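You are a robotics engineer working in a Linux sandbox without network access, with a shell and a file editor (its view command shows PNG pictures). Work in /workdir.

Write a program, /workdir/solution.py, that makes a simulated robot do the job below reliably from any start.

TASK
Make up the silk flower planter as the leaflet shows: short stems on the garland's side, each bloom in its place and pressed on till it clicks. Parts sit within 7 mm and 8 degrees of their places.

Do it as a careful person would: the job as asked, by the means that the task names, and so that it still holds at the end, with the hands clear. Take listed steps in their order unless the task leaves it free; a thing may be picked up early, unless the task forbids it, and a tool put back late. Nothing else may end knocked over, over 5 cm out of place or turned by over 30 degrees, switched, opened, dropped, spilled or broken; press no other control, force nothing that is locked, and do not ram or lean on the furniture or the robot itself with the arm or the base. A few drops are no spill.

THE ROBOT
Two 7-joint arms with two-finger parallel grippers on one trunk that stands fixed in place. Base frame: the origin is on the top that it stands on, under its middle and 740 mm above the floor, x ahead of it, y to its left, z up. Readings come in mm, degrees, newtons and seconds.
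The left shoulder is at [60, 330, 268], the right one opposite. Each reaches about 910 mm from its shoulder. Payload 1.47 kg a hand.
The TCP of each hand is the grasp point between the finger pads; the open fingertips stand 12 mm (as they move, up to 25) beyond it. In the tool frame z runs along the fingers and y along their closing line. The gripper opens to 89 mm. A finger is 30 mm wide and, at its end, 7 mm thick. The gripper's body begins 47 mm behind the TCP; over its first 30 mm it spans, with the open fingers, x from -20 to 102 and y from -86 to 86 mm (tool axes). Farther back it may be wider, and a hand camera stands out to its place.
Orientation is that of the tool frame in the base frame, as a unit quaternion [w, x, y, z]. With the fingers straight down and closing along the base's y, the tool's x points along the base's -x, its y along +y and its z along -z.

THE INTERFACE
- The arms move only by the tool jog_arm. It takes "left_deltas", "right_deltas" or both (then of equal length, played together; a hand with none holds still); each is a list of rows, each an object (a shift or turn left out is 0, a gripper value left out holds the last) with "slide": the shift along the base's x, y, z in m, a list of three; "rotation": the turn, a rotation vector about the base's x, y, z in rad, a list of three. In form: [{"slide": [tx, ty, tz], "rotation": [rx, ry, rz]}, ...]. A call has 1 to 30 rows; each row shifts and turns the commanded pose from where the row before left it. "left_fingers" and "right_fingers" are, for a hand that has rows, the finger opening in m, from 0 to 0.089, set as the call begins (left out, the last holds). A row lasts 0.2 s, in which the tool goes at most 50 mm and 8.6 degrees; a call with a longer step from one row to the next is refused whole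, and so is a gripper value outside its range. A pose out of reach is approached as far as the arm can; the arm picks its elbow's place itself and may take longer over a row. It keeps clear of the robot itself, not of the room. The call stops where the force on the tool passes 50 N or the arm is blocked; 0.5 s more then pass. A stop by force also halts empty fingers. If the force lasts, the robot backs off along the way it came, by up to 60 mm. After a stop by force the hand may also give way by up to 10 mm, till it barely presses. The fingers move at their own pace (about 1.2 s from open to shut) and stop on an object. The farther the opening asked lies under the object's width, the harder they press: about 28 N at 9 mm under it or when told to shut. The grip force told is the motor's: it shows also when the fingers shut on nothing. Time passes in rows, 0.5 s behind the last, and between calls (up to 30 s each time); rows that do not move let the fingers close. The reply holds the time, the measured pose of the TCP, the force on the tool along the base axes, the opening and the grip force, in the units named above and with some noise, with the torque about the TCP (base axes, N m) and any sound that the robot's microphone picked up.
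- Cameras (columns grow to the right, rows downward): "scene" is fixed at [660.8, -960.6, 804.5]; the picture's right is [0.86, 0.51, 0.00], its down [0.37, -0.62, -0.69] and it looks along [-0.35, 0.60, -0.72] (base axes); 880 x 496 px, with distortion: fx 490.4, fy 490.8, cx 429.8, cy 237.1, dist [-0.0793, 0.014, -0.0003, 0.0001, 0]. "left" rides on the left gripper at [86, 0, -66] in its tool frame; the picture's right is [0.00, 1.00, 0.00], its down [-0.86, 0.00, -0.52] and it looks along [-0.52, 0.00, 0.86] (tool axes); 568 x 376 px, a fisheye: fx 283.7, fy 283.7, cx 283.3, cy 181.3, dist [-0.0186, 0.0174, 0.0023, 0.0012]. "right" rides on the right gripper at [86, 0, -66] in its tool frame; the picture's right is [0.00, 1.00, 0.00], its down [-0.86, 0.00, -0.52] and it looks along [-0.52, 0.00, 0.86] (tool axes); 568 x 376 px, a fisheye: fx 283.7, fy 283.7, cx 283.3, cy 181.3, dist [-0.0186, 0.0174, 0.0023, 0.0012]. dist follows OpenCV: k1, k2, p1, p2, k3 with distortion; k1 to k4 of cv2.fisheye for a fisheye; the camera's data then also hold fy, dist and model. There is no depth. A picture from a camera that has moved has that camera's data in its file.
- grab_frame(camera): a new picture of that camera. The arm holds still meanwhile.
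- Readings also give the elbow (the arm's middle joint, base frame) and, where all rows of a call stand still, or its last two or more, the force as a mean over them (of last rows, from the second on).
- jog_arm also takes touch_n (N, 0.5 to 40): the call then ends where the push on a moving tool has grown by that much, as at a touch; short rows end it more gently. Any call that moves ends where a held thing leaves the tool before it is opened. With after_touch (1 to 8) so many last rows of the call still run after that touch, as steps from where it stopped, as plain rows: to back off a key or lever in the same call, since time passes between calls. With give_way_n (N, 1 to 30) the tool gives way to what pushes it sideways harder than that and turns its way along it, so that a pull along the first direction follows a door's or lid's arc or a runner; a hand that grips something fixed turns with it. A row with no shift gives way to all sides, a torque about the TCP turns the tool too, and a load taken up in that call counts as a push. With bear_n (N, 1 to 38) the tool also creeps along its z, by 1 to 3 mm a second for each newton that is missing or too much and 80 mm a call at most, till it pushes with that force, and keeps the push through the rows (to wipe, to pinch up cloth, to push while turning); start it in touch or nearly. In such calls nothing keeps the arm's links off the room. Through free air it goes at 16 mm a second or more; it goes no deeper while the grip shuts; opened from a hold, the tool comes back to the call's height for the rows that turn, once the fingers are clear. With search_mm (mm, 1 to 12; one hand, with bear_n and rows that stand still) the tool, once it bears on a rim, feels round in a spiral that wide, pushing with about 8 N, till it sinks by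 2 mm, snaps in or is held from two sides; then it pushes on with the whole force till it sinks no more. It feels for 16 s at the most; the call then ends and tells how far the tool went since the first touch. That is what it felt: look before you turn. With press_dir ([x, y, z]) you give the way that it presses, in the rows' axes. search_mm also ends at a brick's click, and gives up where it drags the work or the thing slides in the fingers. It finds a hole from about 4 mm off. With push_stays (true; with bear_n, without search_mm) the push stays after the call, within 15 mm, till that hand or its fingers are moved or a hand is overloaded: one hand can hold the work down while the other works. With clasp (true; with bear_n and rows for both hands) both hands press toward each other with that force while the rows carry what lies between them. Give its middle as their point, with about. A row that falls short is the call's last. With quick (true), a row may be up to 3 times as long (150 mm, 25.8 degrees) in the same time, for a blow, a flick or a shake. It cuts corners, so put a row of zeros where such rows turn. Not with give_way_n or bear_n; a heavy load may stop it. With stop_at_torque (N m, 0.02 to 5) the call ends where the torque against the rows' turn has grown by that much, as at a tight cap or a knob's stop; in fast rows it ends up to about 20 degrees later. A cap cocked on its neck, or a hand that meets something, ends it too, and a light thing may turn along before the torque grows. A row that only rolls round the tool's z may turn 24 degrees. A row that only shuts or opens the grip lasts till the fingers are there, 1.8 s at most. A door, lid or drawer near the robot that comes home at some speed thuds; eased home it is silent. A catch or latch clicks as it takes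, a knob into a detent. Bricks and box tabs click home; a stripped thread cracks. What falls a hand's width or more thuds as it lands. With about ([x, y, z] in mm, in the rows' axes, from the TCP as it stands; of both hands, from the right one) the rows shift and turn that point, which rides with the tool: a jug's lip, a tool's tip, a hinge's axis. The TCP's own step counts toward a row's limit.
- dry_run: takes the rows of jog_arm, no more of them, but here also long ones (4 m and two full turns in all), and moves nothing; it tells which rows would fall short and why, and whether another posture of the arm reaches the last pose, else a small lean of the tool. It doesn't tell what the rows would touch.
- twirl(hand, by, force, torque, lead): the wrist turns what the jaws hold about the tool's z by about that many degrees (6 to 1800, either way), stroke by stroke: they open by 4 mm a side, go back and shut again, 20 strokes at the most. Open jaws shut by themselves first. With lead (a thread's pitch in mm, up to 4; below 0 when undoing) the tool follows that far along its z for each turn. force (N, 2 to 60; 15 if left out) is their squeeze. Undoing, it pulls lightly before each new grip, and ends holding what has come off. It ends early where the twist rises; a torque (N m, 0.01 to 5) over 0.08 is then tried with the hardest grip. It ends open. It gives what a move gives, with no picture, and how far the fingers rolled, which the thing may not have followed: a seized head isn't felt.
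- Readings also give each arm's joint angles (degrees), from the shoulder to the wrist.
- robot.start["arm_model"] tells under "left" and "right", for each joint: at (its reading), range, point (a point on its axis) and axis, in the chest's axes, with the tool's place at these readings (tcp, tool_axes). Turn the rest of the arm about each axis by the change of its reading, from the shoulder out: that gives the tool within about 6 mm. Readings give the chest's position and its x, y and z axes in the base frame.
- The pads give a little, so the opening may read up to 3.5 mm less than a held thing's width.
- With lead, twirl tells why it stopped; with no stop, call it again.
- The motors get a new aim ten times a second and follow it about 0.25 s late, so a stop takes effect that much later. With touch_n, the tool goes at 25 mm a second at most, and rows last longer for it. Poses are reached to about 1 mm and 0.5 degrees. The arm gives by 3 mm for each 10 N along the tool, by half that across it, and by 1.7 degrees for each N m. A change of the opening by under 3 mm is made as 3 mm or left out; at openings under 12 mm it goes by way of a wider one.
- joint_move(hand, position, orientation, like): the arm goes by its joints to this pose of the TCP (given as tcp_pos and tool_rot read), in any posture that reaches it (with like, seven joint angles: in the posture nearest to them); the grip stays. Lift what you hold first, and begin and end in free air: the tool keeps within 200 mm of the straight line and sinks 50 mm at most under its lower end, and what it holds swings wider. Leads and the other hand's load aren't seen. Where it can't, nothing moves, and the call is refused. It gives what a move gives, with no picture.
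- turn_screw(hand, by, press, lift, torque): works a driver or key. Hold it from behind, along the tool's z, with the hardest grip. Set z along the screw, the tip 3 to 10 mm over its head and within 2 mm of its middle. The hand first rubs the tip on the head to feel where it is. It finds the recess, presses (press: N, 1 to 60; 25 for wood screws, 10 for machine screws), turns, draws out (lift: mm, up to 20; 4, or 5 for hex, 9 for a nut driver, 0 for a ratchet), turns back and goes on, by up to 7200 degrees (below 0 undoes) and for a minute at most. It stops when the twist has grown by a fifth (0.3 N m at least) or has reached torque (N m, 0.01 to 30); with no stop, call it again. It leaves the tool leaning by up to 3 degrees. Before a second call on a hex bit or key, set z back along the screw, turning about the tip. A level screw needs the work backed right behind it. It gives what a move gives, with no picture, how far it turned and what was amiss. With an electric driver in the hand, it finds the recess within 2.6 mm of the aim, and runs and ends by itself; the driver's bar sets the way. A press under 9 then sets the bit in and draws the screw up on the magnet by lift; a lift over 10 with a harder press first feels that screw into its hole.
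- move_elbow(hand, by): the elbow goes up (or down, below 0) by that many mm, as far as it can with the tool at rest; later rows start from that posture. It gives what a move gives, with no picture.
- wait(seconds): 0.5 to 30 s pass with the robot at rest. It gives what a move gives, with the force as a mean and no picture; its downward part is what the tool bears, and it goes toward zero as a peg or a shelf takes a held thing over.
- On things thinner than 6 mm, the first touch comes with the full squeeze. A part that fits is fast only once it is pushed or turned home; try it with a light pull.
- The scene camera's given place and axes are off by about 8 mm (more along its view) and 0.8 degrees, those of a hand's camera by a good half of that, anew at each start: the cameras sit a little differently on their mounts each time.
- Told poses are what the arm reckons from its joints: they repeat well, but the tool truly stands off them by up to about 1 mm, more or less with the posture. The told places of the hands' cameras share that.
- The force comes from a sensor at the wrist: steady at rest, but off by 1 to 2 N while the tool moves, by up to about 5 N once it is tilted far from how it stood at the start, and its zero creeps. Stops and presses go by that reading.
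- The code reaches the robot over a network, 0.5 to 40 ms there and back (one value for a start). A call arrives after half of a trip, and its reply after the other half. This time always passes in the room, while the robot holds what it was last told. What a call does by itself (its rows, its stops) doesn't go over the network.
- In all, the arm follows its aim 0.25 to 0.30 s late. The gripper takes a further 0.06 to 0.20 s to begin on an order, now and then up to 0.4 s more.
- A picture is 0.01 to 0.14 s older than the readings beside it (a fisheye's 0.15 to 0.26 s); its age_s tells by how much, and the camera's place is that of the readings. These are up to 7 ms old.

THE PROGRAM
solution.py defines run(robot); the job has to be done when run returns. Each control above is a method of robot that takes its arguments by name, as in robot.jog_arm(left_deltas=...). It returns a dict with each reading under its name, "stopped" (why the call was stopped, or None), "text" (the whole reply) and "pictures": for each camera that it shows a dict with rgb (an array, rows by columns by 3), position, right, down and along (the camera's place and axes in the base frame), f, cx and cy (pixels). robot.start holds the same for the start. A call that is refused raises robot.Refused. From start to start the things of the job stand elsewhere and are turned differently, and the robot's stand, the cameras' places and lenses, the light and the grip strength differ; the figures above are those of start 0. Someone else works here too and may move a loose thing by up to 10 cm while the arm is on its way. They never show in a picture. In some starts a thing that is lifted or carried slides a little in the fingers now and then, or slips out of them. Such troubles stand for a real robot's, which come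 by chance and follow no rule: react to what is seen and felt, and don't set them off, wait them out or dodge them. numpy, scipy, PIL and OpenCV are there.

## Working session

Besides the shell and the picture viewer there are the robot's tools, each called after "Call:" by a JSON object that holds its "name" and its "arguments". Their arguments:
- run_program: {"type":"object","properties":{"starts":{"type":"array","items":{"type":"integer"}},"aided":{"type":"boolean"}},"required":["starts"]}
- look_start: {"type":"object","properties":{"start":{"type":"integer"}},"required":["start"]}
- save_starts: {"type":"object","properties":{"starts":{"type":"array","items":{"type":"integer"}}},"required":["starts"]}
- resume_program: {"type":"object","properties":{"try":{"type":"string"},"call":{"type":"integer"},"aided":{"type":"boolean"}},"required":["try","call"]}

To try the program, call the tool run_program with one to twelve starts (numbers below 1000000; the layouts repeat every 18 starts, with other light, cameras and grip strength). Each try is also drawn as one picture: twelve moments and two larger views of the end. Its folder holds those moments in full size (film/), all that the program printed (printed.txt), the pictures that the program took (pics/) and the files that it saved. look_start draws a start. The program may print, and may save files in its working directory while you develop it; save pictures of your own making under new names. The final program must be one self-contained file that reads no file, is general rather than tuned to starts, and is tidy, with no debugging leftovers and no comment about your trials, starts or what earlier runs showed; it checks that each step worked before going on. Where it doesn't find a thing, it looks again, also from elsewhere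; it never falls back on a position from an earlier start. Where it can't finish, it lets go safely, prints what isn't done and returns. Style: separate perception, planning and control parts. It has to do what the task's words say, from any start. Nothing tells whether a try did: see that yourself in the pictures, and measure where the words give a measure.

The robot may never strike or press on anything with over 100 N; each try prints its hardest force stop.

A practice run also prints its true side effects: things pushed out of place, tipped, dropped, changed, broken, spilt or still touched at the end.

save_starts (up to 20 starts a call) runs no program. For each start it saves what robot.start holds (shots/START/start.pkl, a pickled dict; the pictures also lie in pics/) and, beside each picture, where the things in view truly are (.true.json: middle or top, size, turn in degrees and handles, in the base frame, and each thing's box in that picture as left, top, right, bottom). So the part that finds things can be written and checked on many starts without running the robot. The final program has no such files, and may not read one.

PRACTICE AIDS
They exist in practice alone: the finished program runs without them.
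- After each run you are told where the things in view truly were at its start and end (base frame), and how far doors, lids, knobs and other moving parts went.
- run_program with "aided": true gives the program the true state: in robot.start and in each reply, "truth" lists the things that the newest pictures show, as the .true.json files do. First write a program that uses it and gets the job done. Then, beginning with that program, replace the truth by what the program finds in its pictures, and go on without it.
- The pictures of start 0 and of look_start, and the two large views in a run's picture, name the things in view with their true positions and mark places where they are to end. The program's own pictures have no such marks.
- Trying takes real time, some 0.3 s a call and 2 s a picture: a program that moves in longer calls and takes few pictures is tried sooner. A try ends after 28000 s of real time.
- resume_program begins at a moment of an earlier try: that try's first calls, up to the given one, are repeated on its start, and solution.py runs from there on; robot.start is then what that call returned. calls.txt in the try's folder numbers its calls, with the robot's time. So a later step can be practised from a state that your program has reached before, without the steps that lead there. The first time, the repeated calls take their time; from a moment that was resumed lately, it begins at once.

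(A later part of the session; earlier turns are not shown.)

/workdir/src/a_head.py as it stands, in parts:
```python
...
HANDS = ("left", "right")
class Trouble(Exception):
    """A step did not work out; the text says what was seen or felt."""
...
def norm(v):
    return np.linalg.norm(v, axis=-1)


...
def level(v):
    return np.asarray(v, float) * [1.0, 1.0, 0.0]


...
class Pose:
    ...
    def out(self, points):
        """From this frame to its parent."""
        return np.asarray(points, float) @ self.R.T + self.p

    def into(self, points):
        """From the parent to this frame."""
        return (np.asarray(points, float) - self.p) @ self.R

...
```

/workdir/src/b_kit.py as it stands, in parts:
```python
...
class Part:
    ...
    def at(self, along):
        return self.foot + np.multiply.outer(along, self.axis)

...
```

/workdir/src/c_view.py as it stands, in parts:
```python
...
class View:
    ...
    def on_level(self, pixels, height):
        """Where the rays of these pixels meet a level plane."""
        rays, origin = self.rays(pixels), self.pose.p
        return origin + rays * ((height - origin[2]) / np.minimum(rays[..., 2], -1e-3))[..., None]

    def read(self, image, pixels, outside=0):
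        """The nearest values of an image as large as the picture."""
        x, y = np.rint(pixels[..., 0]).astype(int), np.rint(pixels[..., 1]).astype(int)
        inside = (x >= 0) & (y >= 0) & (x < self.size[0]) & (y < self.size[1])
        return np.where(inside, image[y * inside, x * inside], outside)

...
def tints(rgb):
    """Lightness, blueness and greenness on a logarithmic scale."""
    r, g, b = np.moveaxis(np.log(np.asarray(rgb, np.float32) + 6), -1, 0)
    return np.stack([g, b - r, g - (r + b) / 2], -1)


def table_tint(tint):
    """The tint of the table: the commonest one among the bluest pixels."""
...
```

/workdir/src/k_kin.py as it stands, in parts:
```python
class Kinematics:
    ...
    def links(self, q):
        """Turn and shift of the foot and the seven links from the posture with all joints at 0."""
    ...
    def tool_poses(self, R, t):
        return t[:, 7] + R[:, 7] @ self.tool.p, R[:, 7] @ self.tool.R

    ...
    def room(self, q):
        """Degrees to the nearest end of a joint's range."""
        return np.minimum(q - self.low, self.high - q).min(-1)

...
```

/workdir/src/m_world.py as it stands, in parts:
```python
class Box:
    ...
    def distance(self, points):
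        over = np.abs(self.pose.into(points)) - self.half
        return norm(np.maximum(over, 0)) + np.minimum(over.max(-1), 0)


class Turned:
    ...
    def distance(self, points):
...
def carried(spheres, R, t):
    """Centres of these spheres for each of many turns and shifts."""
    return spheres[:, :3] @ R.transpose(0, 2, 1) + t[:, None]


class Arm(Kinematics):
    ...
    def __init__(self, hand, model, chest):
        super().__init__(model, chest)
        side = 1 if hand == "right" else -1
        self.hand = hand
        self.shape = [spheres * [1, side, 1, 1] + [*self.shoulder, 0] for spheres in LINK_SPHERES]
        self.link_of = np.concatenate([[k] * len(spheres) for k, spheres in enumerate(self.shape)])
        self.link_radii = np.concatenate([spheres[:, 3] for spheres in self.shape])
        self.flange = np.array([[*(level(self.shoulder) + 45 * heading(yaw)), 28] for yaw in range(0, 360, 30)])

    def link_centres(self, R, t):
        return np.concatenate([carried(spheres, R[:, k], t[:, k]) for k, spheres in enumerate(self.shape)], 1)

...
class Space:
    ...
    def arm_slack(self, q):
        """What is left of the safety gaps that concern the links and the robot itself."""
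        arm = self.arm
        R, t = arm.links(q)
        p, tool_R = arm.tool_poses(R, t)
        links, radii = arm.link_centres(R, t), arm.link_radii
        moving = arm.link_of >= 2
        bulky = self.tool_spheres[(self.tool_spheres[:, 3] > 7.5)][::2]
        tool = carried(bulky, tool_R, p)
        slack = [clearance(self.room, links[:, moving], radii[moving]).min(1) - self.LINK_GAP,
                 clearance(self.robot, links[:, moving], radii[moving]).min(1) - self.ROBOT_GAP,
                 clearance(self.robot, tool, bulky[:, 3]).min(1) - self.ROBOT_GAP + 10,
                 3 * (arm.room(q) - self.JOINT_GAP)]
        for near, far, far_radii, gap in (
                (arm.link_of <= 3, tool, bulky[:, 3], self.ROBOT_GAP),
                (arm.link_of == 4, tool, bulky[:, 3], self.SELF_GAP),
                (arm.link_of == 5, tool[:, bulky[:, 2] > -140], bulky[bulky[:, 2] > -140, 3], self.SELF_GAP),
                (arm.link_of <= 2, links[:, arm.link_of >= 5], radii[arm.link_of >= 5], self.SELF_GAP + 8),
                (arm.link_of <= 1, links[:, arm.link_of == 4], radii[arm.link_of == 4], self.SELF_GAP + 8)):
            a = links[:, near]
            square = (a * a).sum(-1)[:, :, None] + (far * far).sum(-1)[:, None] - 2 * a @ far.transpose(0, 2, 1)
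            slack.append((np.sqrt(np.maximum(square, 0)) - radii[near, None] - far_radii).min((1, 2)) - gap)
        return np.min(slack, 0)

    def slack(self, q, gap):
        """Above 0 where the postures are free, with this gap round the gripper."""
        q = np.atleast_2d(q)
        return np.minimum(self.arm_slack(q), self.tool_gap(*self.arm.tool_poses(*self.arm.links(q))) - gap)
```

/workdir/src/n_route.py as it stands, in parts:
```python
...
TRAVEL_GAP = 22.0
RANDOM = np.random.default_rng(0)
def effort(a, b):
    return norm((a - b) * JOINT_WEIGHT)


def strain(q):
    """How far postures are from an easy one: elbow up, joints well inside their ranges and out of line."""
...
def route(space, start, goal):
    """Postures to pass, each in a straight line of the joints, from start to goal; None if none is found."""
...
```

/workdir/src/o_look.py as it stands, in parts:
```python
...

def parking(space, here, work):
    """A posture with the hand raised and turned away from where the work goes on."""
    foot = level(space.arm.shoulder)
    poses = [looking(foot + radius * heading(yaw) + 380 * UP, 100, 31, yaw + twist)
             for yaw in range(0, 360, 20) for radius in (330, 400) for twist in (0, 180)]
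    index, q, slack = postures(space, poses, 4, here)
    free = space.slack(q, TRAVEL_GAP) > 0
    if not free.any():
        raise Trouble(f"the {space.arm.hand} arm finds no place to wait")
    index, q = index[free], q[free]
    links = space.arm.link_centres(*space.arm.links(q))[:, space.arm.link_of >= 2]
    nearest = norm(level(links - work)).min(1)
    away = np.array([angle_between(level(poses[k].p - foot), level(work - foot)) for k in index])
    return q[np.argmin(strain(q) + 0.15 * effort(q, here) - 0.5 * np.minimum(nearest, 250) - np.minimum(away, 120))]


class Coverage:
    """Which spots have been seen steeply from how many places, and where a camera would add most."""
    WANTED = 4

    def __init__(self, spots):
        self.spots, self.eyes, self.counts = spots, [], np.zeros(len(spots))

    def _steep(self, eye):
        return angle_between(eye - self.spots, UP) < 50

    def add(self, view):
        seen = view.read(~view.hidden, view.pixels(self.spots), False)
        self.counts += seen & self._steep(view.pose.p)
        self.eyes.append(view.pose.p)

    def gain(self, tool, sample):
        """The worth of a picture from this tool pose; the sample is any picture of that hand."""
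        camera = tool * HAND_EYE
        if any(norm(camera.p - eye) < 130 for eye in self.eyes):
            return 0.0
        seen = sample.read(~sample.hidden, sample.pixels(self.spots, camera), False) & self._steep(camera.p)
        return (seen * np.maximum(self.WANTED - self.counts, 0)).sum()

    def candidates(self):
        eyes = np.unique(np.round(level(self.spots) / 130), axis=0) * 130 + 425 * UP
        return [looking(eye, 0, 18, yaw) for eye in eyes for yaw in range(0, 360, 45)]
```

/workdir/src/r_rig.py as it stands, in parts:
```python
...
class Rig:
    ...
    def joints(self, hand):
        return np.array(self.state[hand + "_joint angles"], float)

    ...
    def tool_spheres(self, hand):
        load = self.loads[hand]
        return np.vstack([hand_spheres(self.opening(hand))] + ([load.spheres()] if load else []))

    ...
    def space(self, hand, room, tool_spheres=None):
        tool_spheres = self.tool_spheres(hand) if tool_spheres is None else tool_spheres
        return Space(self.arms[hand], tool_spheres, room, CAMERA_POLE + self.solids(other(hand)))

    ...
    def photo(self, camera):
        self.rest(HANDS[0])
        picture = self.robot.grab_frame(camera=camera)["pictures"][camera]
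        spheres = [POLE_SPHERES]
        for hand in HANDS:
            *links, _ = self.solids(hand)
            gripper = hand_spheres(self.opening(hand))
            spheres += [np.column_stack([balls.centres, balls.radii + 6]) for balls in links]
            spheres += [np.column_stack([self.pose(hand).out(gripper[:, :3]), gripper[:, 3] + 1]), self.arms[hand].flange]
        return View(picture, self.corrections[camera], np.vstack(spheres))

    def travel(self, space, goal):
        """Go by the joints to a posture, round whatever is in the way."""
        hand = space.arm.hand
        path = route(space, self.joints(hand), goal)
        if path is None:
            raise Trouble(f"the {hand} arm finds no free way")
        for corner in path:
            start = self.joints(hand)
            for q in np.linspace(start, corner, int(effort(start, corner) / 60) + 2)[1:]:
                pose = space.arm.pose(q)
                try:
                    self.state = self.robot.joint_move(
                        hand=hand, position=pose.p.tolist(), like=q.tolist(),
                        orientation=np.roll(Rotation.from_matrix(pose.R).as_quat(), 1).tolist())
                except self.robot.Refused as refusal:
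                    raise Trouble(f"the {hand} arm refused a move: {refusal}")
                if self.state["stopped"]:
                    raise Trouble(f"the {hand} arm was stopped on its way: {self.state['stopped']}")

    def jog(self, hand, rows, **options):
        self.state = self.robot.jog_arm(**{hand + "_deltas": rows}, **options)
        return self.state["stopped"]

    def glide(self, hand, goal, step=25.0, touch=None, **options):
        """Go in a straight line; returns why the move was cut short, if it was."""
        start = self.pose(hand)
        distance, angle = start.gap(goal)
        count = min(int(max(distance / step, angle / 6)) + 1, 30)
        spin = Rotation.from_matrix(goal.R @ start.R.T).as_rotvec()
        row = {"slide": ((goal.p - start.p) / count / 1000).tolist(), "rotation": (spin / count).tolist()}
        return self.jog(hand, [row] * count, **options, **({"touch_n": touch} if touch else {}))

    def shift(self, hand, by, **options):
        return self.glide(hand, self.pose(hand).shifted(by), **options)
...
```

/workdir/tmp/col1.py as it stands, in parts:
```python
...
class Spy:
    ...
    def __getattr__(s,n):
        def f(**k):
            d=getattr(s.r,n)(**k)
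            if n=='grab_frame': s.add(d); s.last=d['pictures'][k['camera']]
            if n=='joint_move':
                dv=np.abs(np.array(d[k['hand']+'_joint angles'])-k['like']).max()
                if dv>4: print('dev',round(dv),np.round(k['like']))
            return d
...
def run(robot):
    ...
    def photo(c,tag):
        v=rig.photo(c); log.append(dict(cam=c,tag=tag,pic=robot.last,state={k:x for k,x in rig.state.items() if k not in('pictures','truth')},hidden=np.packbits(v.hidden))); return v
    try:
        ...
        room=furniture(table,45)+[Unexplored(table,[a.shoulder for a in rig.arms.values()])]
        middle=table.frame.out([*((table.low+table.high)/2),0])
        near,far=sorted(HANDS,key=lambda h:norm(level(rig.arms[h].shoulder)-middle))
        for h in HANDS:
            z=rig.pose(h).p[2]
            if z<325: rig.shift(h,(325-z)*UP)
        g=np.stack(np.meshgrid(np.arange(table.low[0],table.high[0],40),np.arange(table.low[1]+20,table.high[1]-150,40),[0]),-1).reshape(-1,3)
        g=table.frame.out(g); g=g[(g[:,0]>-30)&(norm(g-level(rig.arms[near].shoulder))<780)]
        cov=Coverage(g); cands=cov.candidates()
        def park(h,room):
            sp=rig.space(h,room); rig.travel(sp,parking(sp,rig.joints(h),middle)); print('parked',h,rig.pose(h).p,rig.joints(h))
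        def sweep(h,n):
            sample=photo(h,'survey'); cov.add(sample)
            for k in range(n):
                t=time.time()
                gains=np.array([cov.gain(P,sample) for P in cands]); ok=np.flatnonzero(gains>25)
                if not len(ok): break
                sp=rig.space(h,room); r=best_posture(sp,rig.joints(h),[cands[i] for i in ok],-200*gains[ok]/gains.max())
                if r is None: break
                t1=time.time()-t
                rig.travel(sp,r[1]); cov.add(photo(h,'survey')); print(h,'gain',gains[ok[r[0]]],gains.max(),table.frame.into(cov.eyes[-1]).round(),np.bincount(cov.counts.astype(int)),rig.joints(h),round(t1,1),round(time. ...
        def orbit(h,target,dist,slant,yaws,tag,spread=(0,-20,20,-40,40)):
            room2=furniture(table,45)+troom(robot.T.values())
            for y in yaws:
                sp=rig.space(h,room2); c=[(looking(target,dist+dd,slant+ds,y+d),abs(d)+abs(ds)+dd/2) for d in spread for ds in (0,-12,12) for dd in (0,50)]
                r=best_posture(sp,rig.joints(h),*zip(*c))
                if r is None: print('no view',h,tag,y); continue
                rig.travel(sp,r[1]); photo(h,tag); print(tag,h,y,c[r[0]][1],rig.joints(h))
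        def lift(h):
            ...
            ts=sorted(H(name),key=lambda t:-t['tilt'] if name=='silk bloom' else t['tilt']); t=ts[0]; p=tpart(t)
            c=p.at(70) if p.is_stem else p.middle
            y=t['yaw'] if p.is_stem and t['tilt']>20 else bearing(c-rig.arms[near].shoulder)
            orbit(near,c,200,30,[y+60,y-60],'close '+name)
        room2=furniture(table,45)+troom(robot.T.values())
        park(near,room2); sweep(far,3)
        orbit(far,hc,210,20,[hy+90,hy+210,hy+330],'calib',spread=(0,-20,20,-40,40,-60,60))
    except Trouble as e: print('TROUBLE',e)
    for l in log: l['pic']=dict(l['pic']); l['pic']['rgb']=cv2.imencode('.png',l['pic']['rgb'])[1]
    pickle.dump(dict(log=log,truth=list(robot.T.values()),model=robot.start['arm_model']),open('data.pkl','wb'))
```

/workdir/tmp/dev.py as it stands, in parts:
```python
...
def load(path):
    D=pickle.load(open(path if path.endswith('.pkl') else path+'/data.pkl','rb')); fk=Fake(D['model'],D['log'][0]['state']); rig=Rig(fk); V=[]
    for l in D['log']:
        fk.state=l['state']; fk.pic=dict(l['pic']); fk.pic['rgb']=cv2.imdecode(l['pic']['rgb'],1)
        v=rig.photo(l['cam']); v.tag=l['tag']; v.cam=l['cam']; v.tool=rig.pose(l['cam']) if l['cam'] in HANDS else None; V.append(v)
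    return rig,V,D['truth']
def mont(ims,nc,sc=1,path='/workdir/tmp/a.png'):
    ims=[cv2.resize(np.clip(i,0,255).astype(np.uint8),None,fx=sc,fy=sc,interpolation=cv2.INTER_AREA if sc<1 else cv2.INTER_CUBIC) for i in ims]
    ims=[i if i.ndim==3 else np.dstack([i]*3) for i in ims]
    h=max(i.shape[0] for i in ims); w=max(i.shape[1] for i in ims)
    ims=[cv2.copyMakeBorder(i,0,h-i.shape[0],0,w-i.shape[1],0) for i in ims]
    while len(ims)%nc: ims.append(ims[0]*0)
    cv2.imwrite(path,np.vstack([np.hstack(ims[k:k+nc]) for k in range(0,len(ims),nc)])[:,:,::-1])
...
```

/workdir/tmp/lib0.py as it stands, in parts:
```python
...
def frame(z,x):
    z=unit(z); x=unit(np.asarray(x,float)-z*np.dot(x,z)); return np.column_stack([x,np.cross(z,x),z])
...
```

View /workdir/tmp/a.png

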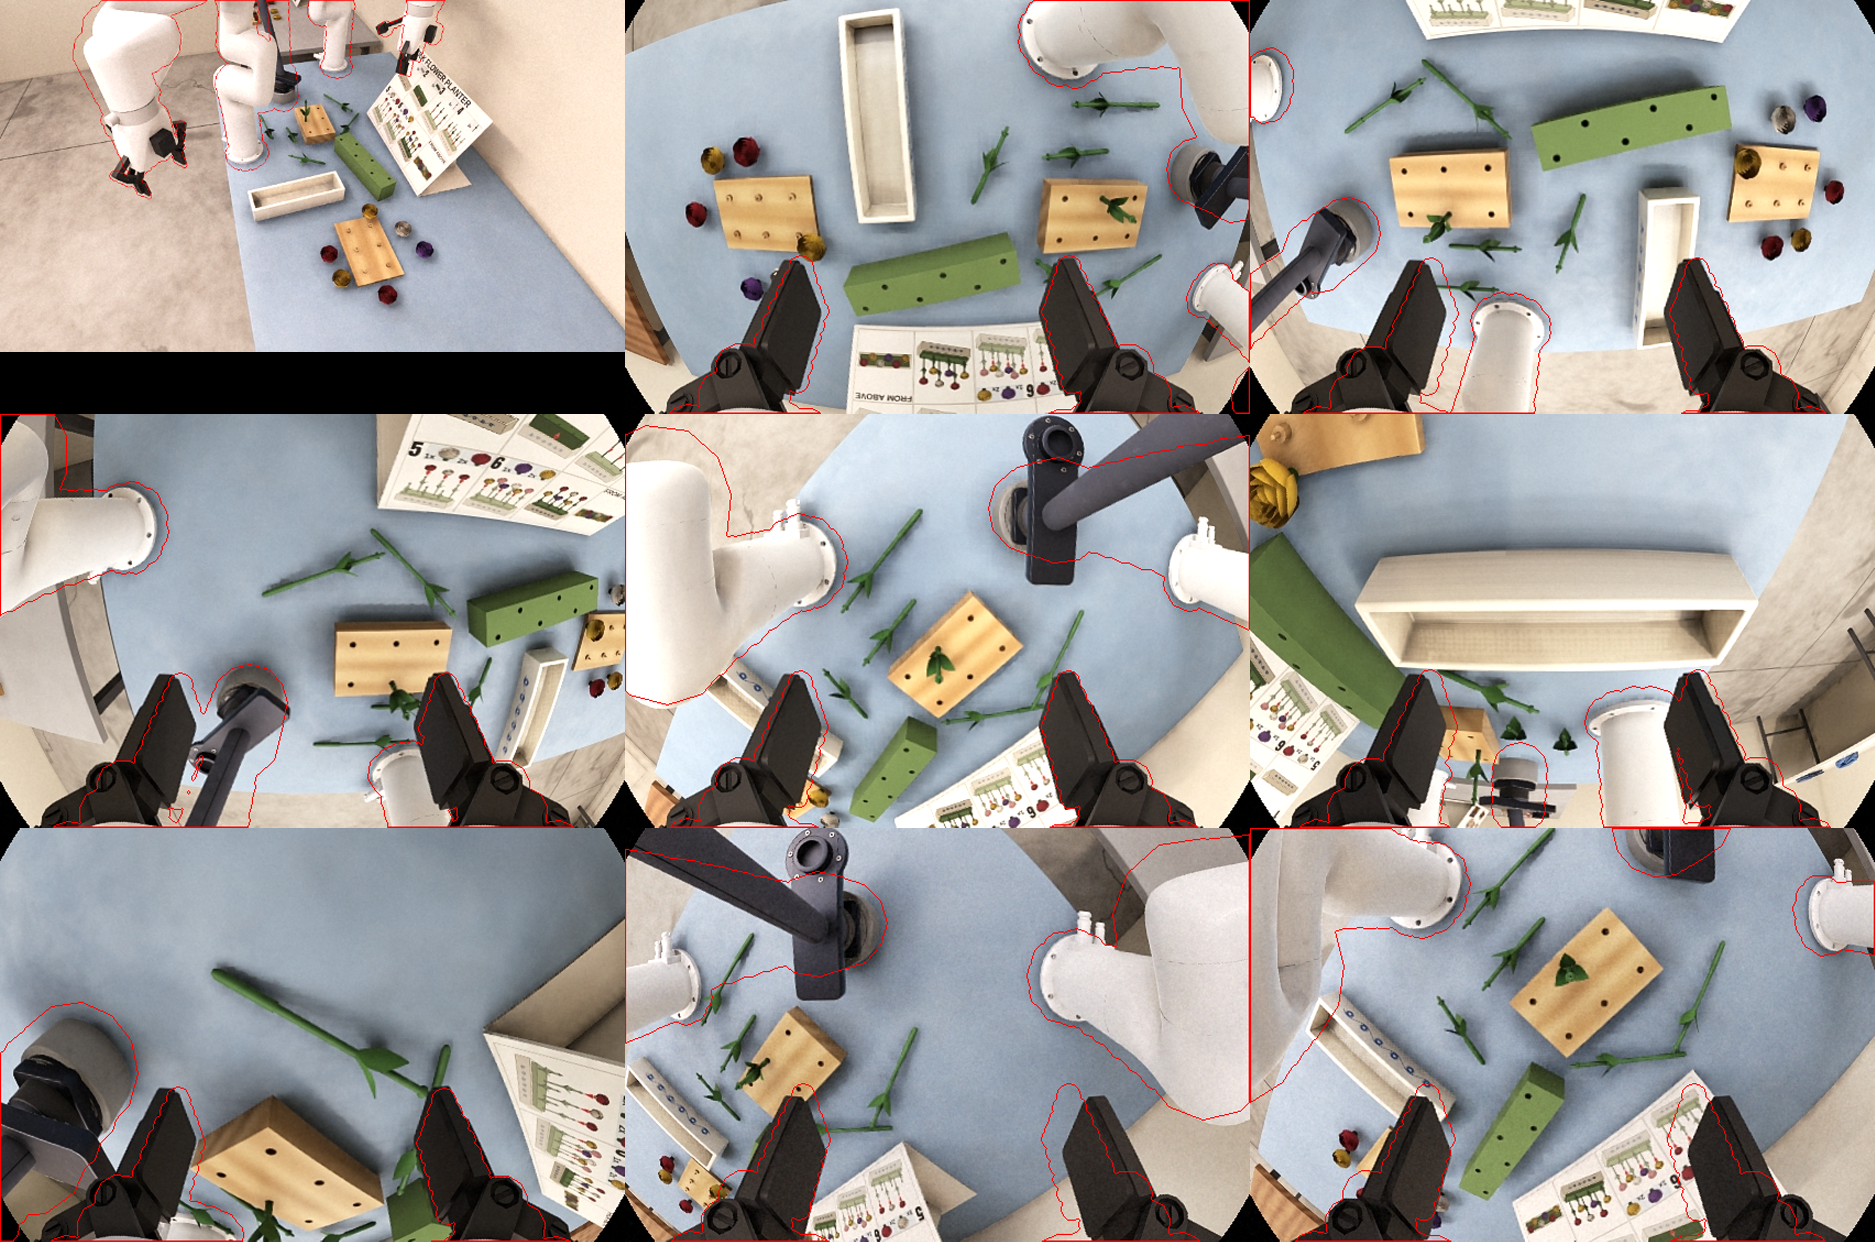

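```bash
cd /workdir; python - <<'EOF'
import re
p='/workdir/src/o_look.py'; s=open(p).read()
a=s.index('def parking'); b=s.index('class Coverage')
s=s[:a]+'''def parking(space, here, work):
    """A posture close by in which the arm is drawn back from the work, a solid."""
    q = RANDOM.uniform([here[0] - 130, -50, 0, 50, 0, 25, here[6]], [here[0] + 130, 10, 0, 130, 0, 100, here[6]], (400, 7))
    q = q[space.slack(q, TRAVEL_GAP) > 15]
    R, t = space.arm.links(q)
    p, tool_R = space.arm.tool_poses(R, t)
    centres = np.concatenate([space.arm.link_centres(R, t), carried(space.tool_spheres[::12], tool_R, p)], 1)
    intrusion = np.maximum(150 - work.distance(centres), 0).mean(1)
    ranked = q[np.argsort(intrusion + 0.15 * effort(q, here) + 0.3 * strain(q))]
    if not len(ranked):
        raise Trouble(f"the {space.arm.hand} arm finds no place to wait")
    direct = (goal for goal in ranked[:60] if space.slack(np.linspace(here, goal, 40)[8:], TRAVEL_GAP).min() > 0)
    return next(direct, ranked[0])


'''+s[b:]
open(p,'w').write(s)
p='/workdir/src/r_rig.py'; s=open(p).read()
a=s.index('    def travel'); b=s.index('    def jog')
s=s[:a]+'''    def travel(self, space, goal):
        """Go by the joints to a posture, round whatever is in the way."""
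        hand = space.arm.hand
        for _ in range(4):
            path = route(space, self.joints(hand), goal)
            if path is None:
                break
            if all(self._swing(space.arm, corner, corner is path[-1]) for corner in path):
                return
        raise Trouble(f"the {hand} arm finds no free way")

    def _swing(self, arm, goal, last):
        """One straight line of the joints. False where the arm refuses it or takes a posture of its own."""
        start = self.joints(arm.hand)
        stops = np.linspace(start, goal, int(effort(start, goal) / 55) + 2)[1:]
        for number, q in enumerate(stops, 1):
            pose = arm.pose(q)
            try:
                self.state = self.robot.joint_move(
                    hand=arm.hand, position=pose.p.tolist(), like=q.tolist(),
                    orientation=np.roll(Rotation.from_matrix(pose.R).as_quat(), 1).tolist())
            except self.robot.Refused:
                arm.refused.append(q)
                return False
            if self.state["stopped"]:
                raise Trouble(f"the {arm.hand} arm was stopped on its way: {self.state['stopped']}")
            planned, taken = arm.link_centres(*arm.links([q, self.joints(arm.hand)]))[:, arm.link_of >= 3]
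            if norm(planned - taken).max() > 60 and not (last and number == len(stops)):
                arm.refused.append(q)
                return False
        return True

'''+s[b:]
s=s.replace('''            spheres += [np.column_stack([self.pose(hand).out(gripper[:, :3]), gripper[:, 3] + 1]), self.arms[hand].flange]
''','''            spheres += [np.column_stack([self.pose(hand).out(gripper[:, :3]), gripper[:, 3] + 1]), self.arms[hand].flange]
''')
open(p,'w').write(s)
p='/workdir/src/m_world.py'; s=open(p).read()
s=s.replace('''        self.hand = hand
''','''        self.hand, self.refused = hand, []
''')
s=s.replace('''                 3 * (arm.room(q) - self.JOINT_GAP)]
''','''                 3 * (arm.room(q) - self.JOINT_GAP), 3 * (q[:, 1] + 65)]
        slack += [3 * (effort(q, posture) - 10) for posture in arm.refused]
''')
open(p,'w').write(s)
p='/workdir/tmp/col1.py'; s=open(p).read()
s=s.replace("parking(sp,rig.joints(h),middle))","parking(sp,rig.joints(h),work))")
s=s.replace("        cov=Coverage(g)","        lg=table.frame.into(g); work=Box(table.frame,lg.min(0)+[120,120,0],lg.max(0)+[-120,0,600])\n        cov=Coverage(g)")
s=s.replace("if dv>4: print('dev',round(dv),np.round(k['like']))","if dv>15: print('dev',round(dv),np.round(k['like']),d[k['hand']+'_joint angles'])")
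s=s.replace("print(h,'gain',gains[ok[r[0]]],gains.max(),table.frame.into(cov.eyes[-1]).round(),np.bincount(cov.counts.astype(int)),rig.joints(h),round(t1,1),round(time.time()-t,1))","")
s=s.replace("; print(tag,h,y,c[r[0]][1],rig.joints(h))","")
s=s.replace("    for l in log:","    print('refused',[a.refused for a in rig.arms.values()])\n    for l in log:")
s=s.replace(",hidden=np.packbits(v.hidden)","")
open(p,'w').write(s)
EOF
./build.sh src/a_head.py src/b_kit.py src/c_view.py src/k_kin.py src/l_body.py src/m_world.py src/n_route.py src/o_look.py src/r_rig.py tmp/col1.py
```

```text
(no output)
```

Call:
{"name": "run_program", "arguments": {"starts": [7,5,9,12,13,14], "aided": true}}

```text
start 7: the program ran to its end; ended at 144 s after 106 calls; force stops 0; side effects: none; picture: runs/015_start7/film.png
truly, at the start (base frame, mm): garland planter middle [339.0, 269.0, 26.0], turned -135.0 degrees; stem holder middle [381.0, 45.0, 31.0], turned -132.0 degrees; short stem middle [393.0, 519.0, 12.0], turned -85.0 degrees; long stem middle [466.0, 232.0, 11.0], turned 43.0 degrees; short stem middle [676.0, 281.0, 12.0], turned -69.0 degrees; long stem middle [404.0, 197.0, 11.0], turned 51.0 degrees; short stem middle [293.0, 370.0, 12.0], turned -146.0 degrees; long stem middle [472.0, 569.0, 11.0], turned 59.0 degrees; silk bloom middle [80.0, 158.0, 20.0], turned 125.0 degrees; silk bloom middle [211.0, 128.0, 30.0], turned -156.0 degrees; silk bloom middle [45.0, 86.0, 20.0], turned -74.0 degrees; silk bloom middle [164.0, 223.0, 20.0], turned -49.0 degrees; silk bloom middle [247.0, 287.0, 20.0], turned 76.0 degrees; silk bloom middle [148.0, -79.0, 20.0], turned -141.0 degrees; stem block middle [534.0, 435.0, 18.0], turned -135.0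 degrees; planter leaflet middle [634.0, 45.0, 133.0], turned -141.0 degrees
truly, at the end (base frame, mm): garland planter middle [339.0, 269.0, 26.0], turned -135.0 degrees; stem holder middle [381.0, 45.0, 31.0], turned -132.0 degrees; short stem middle [393.0, 519.0, 12.0], turned -85.0 degrees; long stem middle [466.0, 232.0, 11.0], turned 43.0 degrees; short stem middle [676.0, 281.0, 12.0], turned -69.0 degrees; long stem middle [404.0, 197.0, 11.0], turned 51.0 degrees; short stem middle [293.0, 370.0, 12.0], turned -146.0 degrees; long stem middle [472.0, 569.0, 11.0], turned 59.0 degrees; silk bloom middle [80.0, 158.0, 20.0], turned 125.0 degrees; silk bloom middle [211.0, 128.0, 30.0], turned -156.0 degrees; silk bloom middle [45.0, 86.0, 20.0], turned -74.0 degrees; silk bloom middle [164.0, 223.0, 20.0], turned -49.0 degrees; silk bloom middle [247.0, 287.0, 20.0], turned 76.0 degrees; silk bloom middle [148.0, -79.0, 20.0], turned -141.0 degrees; planter leaflet middle [634.0, 45.0, 133.0], turned -141.0 degrees; bloom board middle [166.0, 67.0, 12.0], turned -135.0 degrees
-45.50000000000001 [-1146.55912684  -275.49774727] [281.16722365 563.26296196]
parked right [173.3 -99.1 830. ] [  64.   -37.8    0.    73.8    0.    76.5 -131. ]
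parked left [294.5 254.8 768. ] [ 15.2 -49.    0.2  92.1   2.4  71.9 125.9]
refused [[], []]

start 5: the program ran to its end; ended at 140 s after 103 calls; force stops 0; side effects: none; picture: runs/015_start5/film.png
truly, at the start (base frame, mm): garland planter middle [339.0, 269.0, 26.0], turned -135.0 degrees; stem holder middle [496.0, 221.0, 31.0], turned -142.0 degrees; short stem middle [365.0, 587.0, 12.0], turned -12.0 degrees; long stem middle [630.0, 420.0, 11.0], turned 49.0 degrees; short stem middle [620.0, 348.0, 12.0], turned 14.0 degrees; long stem middle [262.0, 378.0, 11.0], turned -135.0 degrees; short stem middle [411.0, 448.0, 12.0], turned -71.0 degrees; long stem middle [510.0, 365.0, 94.0], turned -135.0 degrees; silk bloom middle [194.0, -70.0, 20.0], turned 178.0 degrees; silk bloom middle [242.0, 68.0, 20.0], turned -71.0 degrees; silk bloom middle [378.0, 104.0, 20.0], turned -48.0 degrees; silk bloom middle [183.0, 359.0, 20.0], turned -97.0 degrees; silk bloom middle [81.0, -43.0, 20.0], turned -62.0 degrees; silk bloom middle [82.0, 137.0, 17.0], turned -149.0 degrees; stem block middle [534.0, 435.0, 18.0], turned -135.0 degrees; planter leaflet middle [638.0, 58.0, 133.0], turned -125.0 degrees
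truly, at the end (base frame, mm): garland planter middle [339.0, 269.0, 26.0], turned -135.0 degrees; stem holder middle [496.0, 221.0, 31.0], turned -142.0 degrees; short stem middle [365.0, 587.0, 12.0], turned -12.0 degrees; long stem middle [630.0, 420.0, 11.0], turned 49.0 degrees; short stem middle [620.0, 348.0, 12.0], turned 14.0 degrees; long stem middle [262.0, 378.0, 11.0], turned -135.0 degrees; short stem middle [411.0, 448.0, 12.0], turned -71.0 degrees; long stem middle [510.0, 365.0, 94.0], turned -135.0 degrees; silk bloom middle [194.0, -70.0, 20.0], turned 178.0 degrees; silk bloom middle [242.0, 68.0, 20.0], turned -71.0 degrees; silk bloom middle [378.0, 104.0, 20.0], turned -48.0 degrees; silk bloom middle [183.0, 359.0, 20.0], turned -97.0 degrees; silk bloom middle [81.0, -43.0, 20.0], turned -62.0 degrees; silk bloom middle [82.0, 137.0, 17.0], turned -149.0 degrees; planter leaflet middle [638.0, 58.0, 133.0], turned -125.0 degrees; stem block middle [534.0, 435.0, 18.0], turned -135.0 degrees
-45.0 [-1154.36157452  -260.31917366] [305.17224489 618.69622059]
parked right [177.4 -78.5 764.5] [ 6.540e+01 -4.780e+01 -1.000e-01  9.580e+01 -3.000e-01  6.480e+01
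 -1.321e+02]
dev 23 [  6.  -1.   5.  99.   5.  88. -35.] [28.9, -0.5, -18.4, 98.5, 4.5, 87.7, -35.0]
dev 18 [ -11.   -1.    7.  127.    1.   55. -120.] [7.0, -1.4, -10.2, 126.7, 0.9, 55.1, -119.4]
dev 21 [-19.  -1.  13. 127.  -1.  55. 119.] [1.8, -1.2, -7.6, 126.4, -1.1, 55.4, 119.6]
parked left [344.3 154.1 853.7] [ 34.  -36.6  -0.7  86.5  -2.2  48.6 129.6]
refused [[], []]

start 9: the program ran to its end; ended at 142 s after 106 calls; force stops 0; side effects: none; picture: runs/015_start9/film.png
truly, at the start (base frame, mm): garland planter middle [278.0, -348.0, 26.0], turned 68.0 degrees; stem holder middle [475.0, -244.0, 31.0], turned -43.0 degrees; short stem middle [115.0, -69.0, 66.0], turned -43.0 degrees; long stem middle [133.0, 89.0, 11.0], turned 4.0 degrees; short stem middle [141.0, -208.0, 12.0], turned -65.0 degrees; long stem middle [298.0, 39.0, 8.0], turned -117.0 degrees; short stem middle [205.0, -154.0, 66.0], turned -43.0 degrees; long stem middle [342.0, 20.0, 11.0], turned -144.0 degrees; silk bloom middle [636.0, -368.0, 20.0], turned 147.0 degrees; silk bloom middle [393.0, -444.0, 20.0], turned -118.0 degrees; silk bloom middle [513.0, -463.0, 30.0], turned -88.0 degrees; silk bloom middle [509.0, -594.0, 20.0], turned 7.0 degrees; silk bloom middle [697.0, -493.0, 20.0], turned -160.0 degrees; silk bloom middle [670.0, -584.0, 20.0], turned -106.0 degrees; planter leaflet middle [622.0, -35.0, 133.0], turned -49.0 degrees; stem block middle [179.0, -86.0, 18.0], turned -43.0 degrees
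truly, at the end (base frame, mm): garland planter middle [278.0, -348.0, 26.0], turned 68.0 degrees; stem holder middle [475.0, -244.0, 31.0], turned -43.0 degrees; short stem middle [115.0, -69.0, 66.0], turned -43.0 degrees; long stem middle [133.0, 89.0, 11.0], turned 4.0 degrees; short stem middle [141.0, -208.0, 12.0], turned -65.0 degrees; long stem middle [298.0, 39.0, 8.0], turned -117.0 degrees; short stem middle [205.0, -154.0, 66.0], turned -43.0 degrees; long stem middle [342.0, 20.0, 11.0], turned -144.0 degrees; silk bloom middle [636.0, -368.0, 20.0], turned 147.0 degrees; silk bloom middle [393.0, -444.0, 20.0], turned -118.0 degrees; silk bloom middle [513.0, -463.0, 30.0], turned -88.0 degrees; silk bloom middle [509.0, -594.0, 20.0], turned 7.0 degrees; silk bloom middle [697.0, -493.0, 20.0], turned -160.0 degrees; silk bloom middle [670.0, -584.0, 20.0], turned -106.0 degrees; planter leaflet middle [622.0, -35.0, 133.0], turned -49.0 degrees; bloom board middle [582.0, -502.0, 12.0], turned -50.0 degrees
43.50000000000001 [-206.21214189 -262.09656277] [1156.0230469   565.78437392]
parked left [281.3 144.3 922.6] [ 4.000e+01 -2.310e+01 -1.000e-01  5.220e+01  3.000e-01  7.190e+01
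 -1.387e+02]
parked right [ 216.3 -103.2  866.6] [  55.7  -43.8    0.    88.9   -0.5   49.9 -118.9]
refused [[], []]

start 12: the program ran to its end; ended at 135 s after 101 calls; force stops 0; side effects: none; picture: runs/015_start12/film.png
truly, at the start (base frame, mm): garland planter middle [343.0, 252.0, 26.0], turned -138.0 degrees; stem holder middle [425.0, 188.0, 31.0], turned -136.0 degrees; short stem middle [419.0, 555.0, 12.0], turned 134.0 degrees; long stem middle [597.0, 453.0, 94.0], turned -135.0 degrees; short stem middle [681.0, 527.0, 12.0], turned -15.0 degrees; long stem middle [617.0, 337.0, 8.0], turned -40.0 degrees; short stem middle [344.0, 410.0, 12.0], turned -171.0 degrees; long stem middle [649.0, 329.0, 13.0], turned 50.0 degrees; silk bloom middle [342.0, 18.0, 20.0], turned 142.0 degrees; silk bloom middle [209.0, 245.0, 20.0], turned -130.0 degrees; silk bloom middle [292.0, 61.0, 20.0], turned 131.0 degrees; silk bloom middle [249.0, -40.0, 20.0], turned 56.0 degrees; silk bloom middle [78.0, 124.0, 20.0], turned -2.0 degrees; silk bloom middle [121.0, 201.0, 20.0], turned 90.0 degrees; stem block middle [534.0, 435.0, 18.0], turned -135.0 degrees; planter leaflet middle [673.0, 108.0, 133.0], turned -146.0 degrees
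truly, at the end (base frame, mm): garland planter middle [343.0, 252.0, 26.0], turned -138.0 degrees; stem holder middle [425.0, 188.0, 31.0], turned -136.0 degrees; short stem middle [419.0, 555.0, 12.0], turned 134.0 degrees; long stem middle [597.0, 453.0, 94.0], turned -135.0 degrees; short stem middle [681.0, 527.0, 12.0], turned -15.0 degrees; long stem middle [617.0, 337.0, 8.0], turned -40.0 degrees; short stem middle [344.0, 410.0, 12.0], turned -171.0 degrees; long stem middle [649.0, 329.0, 13.0], turned 50.0 degrees; silk bloom middle [342.0, 18.0, 20.0], turned 142.0 degrees; silk bloom middle [209.0, 245.0, 20.0], turned -130.0 degrees; silk bloom middle [292.0, 61.0, 20.0], turned 131.0 degrees; silk bloom middle [249.0, -40.0, 20.0], turned 56.0 degrees; silk bloom middle [78.0, 124.0, 20.0], turned -2.0 degrees; silk bloom middle [121.0, 201.0, 20.0], turned 90.0 degrees; planter leaflet middle [673.0, 108.0, 133.0], turned -146.0 degrees; stem block middle [534.0, 435.0, 18.0], turned -135.0 degrees
-45.0 [-1066.55751721  -252.75066219] [262.13488999 589.1947223 ]
parked right [157.7 -94.5 831.7] [ 6.710e+01 -3.800e+01  1.000e-01  7.370e+01  3.000e-01  7.650e+01
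 -1.293e+02]
dev 18 [  44.   -2.    5.  137.    2.   45. -120.] [25.8, -1.9, 23.6, 137.2, 2.1, 45.0, -120.3]
dev 19 [ 39.  -2.   8. 137.  -1.  45. 119.] [19.8, -2.2, 26.6, 137.4, -0.1, 44.9, 118.7]
parked left [293.6 112.7 899. ] [ 41.2 -40.2   0.6  95.1   3.2  26.2 116.4]
refused [[], []]

start 13: the program ran to its end; ended at 140 s after 104 calls; force stops 0; side effects: none; picture: runs/015_start13/film.png
truly, at the start (base frame, mm): garland planter middle [368.0, -297.0, 26.0], turned -45.0 degrees; stem holder middle [434.0, -226.0, 31.0], turned -43.0 degrees; short stem middle [255.0, 36.0, 9.0], turned -36.0 degrees; long stem middle [144.0, -135.0, 39.0], turned -135.0 degrees; short stem middle [245.0, -299.0, 12.0], turned -28.0 degrees; long stem middle [336.0, 0.0, 8.0], turned 56.0 degrees; short stem middle [84.0, -201.0, 12.0], turned 130.0 degrees; long stem middle [159.0, -268.0, 8.0], turned -167.0 degrees; silk bloom middle [496.0, -508.0, 20.0], turned 4.0 degrees; silk bloom middle [670.0, -426.0, 20.0], turned 147.0 degrees; silk bloom middle [501.0, -406.0, 30.0], turned 135.0 degrees; silk bloom middle [343.0, -416.0, 20.0], turned -40.0 degrees; silk bloom middle [558.0, -602.0, 20.0], turned 152.0 degrees; silk bloom middle [581.0, -315.0, 20.0], turned 36.0 degrees; planter leaflet middle [688.0, -118.0, 133.0], turned -37.0 degrees; bloom board middle [569.0, -470.0, 12.0], turned -45.0 degrees
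truly, at the end (base frame, mm): garland planter middle [368.0, -297.0, 26.0], turned -45.0 degrees; stem holder middle [434.0, -226.0, 31.0], turned -43.0 degrees; short stem middle [255.0, 36.0, 9.0], turned -36.0 degrees; long stem middle [144.0, -135.0, 39.0], turned -135.0 degrees; short stem middle [245.0, -299.0, 12.0], turned -28.0 degrees; long stem middle [336.0, 0.0, 8.0], turned 56.0 degrees; short stem middle [84.0, -201.0, 12.0], turned 130.0 degrees; long stem middle [159.0, -268.0, 8.0], turned -167.0 degrees; silk bloom middle [496.0, -508.0, 20.0], turned 4.0 degrees; silk bloom middle [670.0, -426.0, 20.0], turned 147.0 degrees; silk bloom middle [501.0, -406.0, 30.0], turned 135.0 degrees; silk bloom middle [343.0, -416.0, 20.0], turned -40.0 degrees; silk bloom middle [558.0, -602.0, 20.0], turned 152.0 degrees; silk bloom middle [581.0, -315.0, 20.0], turned 36.0 degrees; planter leaflet middle [688.0, -118.0, 133.0], turned -37.0 degrees; stem block middle [202.0, -103.0, 18.0], turned -45.0 degrees
46.5 [-276.81747116 -285.27208121] [1136.85211587  586.82433334]
parked left [211.8 121.9 830. ] [ 5.410e+01 -3.780e+01  1.000e-01  7.380e+01 -4.000e-01  7.650e+01
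 -1.373e+02]
dev 19 [24.  2. -5. 96. -0. 87. -3.] [5.2, 2.2, 14.4, 95.9, -1.1, 86.5, -2.5]
parked right [ 205.6 -126.1  891.4] [  55.2  -44.2   -0.2   85.5   -0.7   50.5 -119.2]
refused [[], []]

start 14: the program ran to its end; ended at 133 s after 98 calls; force stops 0; side effects: none; picture: runs/015_start14/film.png
truly, at the start (base frame, mm): garland planter middle [389.0, -307.0, 26.0], turned 134.0 degrees; stem holder middle [384.0, -104.0, 31.0], turned -60.0 degrees; short stem middle [119.0, -159.0, 9.0], turned 66.0 degrees; long stem middle [18.0, -135.0, 8.0], turned 1.0 degrees; short stem middle [197.0, -390.0, 9.0], turned 155.0 degrees; long stem middle [204.0, 36.0, 11.0], turned 134.0 degrees; short stem middle [250.0, -441.0, 9.0], turned -131.0 degrees; long stem middle [525.0, -227.0, 11.0], turned -167.0 degrees; silk bloom middle [605.0, -636.0, 20.0], turned -89.0 degrees; silk bloom middle [554.0, -313.0, 20.0], turned 154.0 degrees; silk bloom middle [677.0, -414.0, 20.0], turned 78.0 degrees; silk bloom middle [696.0, -499.0, 20.0], turned -46.0 degrees; silk bloom middle [414.0, -465.0, 20.0], turned 61.0 degrees; silk bloom middle [513.0, -468.0, 30.0], turned 105.0 degrees; planter leaflet middle [544.0, 36.0, 133.0], turned -45.0 degrees; bloom board middle [569.0, -470.0, 12.0], turned -45.0 degrees
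truly, at the end (base frame, mm): garland planter middle [389.0, -307.0, 26.0], turned 134.0 degrees; stem holder middle [384.0, -104.0, 31.0], turned -60.0 degrees; short stem middle [119.0, -159.0, 9.0], turned 66.0 degrees; long stem middle [18.0, -135.0, 8.0], turned 1.0 degrees; short stem middle [197.0, -390.0, 9.0], turned 155.0 degrees; long stem middle [204.0, 36.0, 11.0], turned 134.0 degrees; short stem middle [250.0, -441.0, 9.0], turned -131.0 degrees; long stem middle [525.0, -227.0, 11.0], turned -167.0 degrees; silk bloom middle [605.0, -636.0, 20.0], turned -89.0 degrees; silk bloom middle [554.0, -313.0, 20.0], turned 154.0 degrees; silk bloom middle [677.0, -414.0, 20.0], turned 78.0 degrees; silk bloom middle [696.0, -499.0, 20.0], turned -46.0 degrees; silk bloom middle [414.0, -465.0, 20.0], turned 61.0 degrees; silk bloom middle [513.0, -468.0, 30.0], turned 105.0 degrees; planter leaflet middle [544.0, 36.0, 133.0], turned -45.0 degrees; stem block middle [202.0, -103.0, 18.0], turned -45.0 degrees
44.5 [-229.73028236 -263.60934091] [1190.83719331  583.66835764]
parked left [172.9  98.3 829.9] [  63.7  -38.3    0.    74.6    0.3   75.7 -129.6]
parked right [ 232.4 -149.5  891.1] [  47.3  -44.4   -0.2   85.7   -0.8   50.5 -119.3]
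refused [[], []]
```

```bash
cd /workdir; cat > tmp/t3.py <<'EOF'
exec(open('/workdir/tmp/dev.py').read())
import matplotlib
EOF
python tmp/t3.py 2>&1 | tail -1
cat > tmp/t3.py <<'EOF'
exec(open('/workdir/tmp/dev.py').read())
ims=[]
for r in ['014_start0','015_start7','015_start5','015_start9','015_start12','015_start13','015_start14']:
    rig,V,T=load('runs/'+r)
    for cam in HANDS:
        H=np.zeros((300,400)); C=np.zeros((300,400,3)); tt=[]
        for v in V:
            if v.cam!=cam: continue
            t=tints(cv2.GaussianBlur(v.rgb,(0,0),0.7)); ok=~v.hidden
            P=v.on_level(np.stack(np.meshgrid(*map(np.arange,v.size)),-1),20)
            near=np.zeros_like(ok)
            for th in T:
                if 'leaflet' not in th['name']: near|=norm(level(P-th['centre']))<max(th['size'])/2+15
            if (ok&near).sum()<5000: continue
            t0=table_tint(t[ok]); tt.append(t0); t=(t-t0)[ok&near]; rgb=v.rgb[ok&near]
            x=np.clip(((t[:,1]+2.2)*133).astype(int),0,399); y=np.clip(((1.1-t[:,2])*133).astype(int),0,299)
            np.add.at(H,(y,x),1); np.add.at(C,(y,x),rgb)
        if not tt: continue
        print(r,cam,np.mean(tt,0),np.std(tt,0))
        im=C/np.maximum(H,1)[...,None]*1.5; a=np.clip(np.log1p(H)/3,0,1)[...,None]; im=im*a+255*(1-a)
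        for g in np.arange(-2,0.8,0.25): im[:,int((g+2.2)*133)]*=0.85 if abs(g)>0.01 else 0.3
        for g in np.arange(-1,1.1,0.25): im[int((1.1-g)*133)]*=0.85 if abs(g)>0.01 else 0.3
        ims.append(im)
mont(ims[:12],4,1.2)
EOF
python tmp/t3.py
```

```text
ModuleNotFoundError: No module named 'matplotlib'
014_start0 left [ 4.84  0.14 -0.01] [0.04 0.   0.  ]
014_start0 right [4.97 0.13 0.  ] [0.08 0.01 0.  ]
015_start7 left [ 4.67  0.22 -0.02] [0.08 0.01 0.  ]
015_start7 right [ 4.87  0.1  -0.03] [0.06 0.01 0.  ]
015_start5 left [ 4.97  0.15 -0.  ] [0.06 0.01 0.  ]
015_start5 right [ 4.92  0.13 -0.02] [0.04 0.01 0.  ]
015_start9 left [ 4.87  0.1  -0.01] [0.07 0.01 0.  ]
015_start9 right [ 4.92  0.11 -0.01] [0.06 0.01 0.  ]
015_start12 left [ 4.77  0.09 -0.04] [0.08 0.01 0.  ]
015_start12 right [ 4.83  0.03 -0.02] [0.12 0.1  0.01]
015_start13 left [ 4.91  0.11 -0.03] [0.07 0.01 0.  ]
015_start13 right [ 4.81  0.1  -0.04] [0.08 0.01 0.  ]
015_start14 left [ 4.82  0.06 -0.  ] [0.03 0.01 0.  ]
015_start14 right [4.84 0.08 0.  ] [0.07 0.01 0.  ]
```

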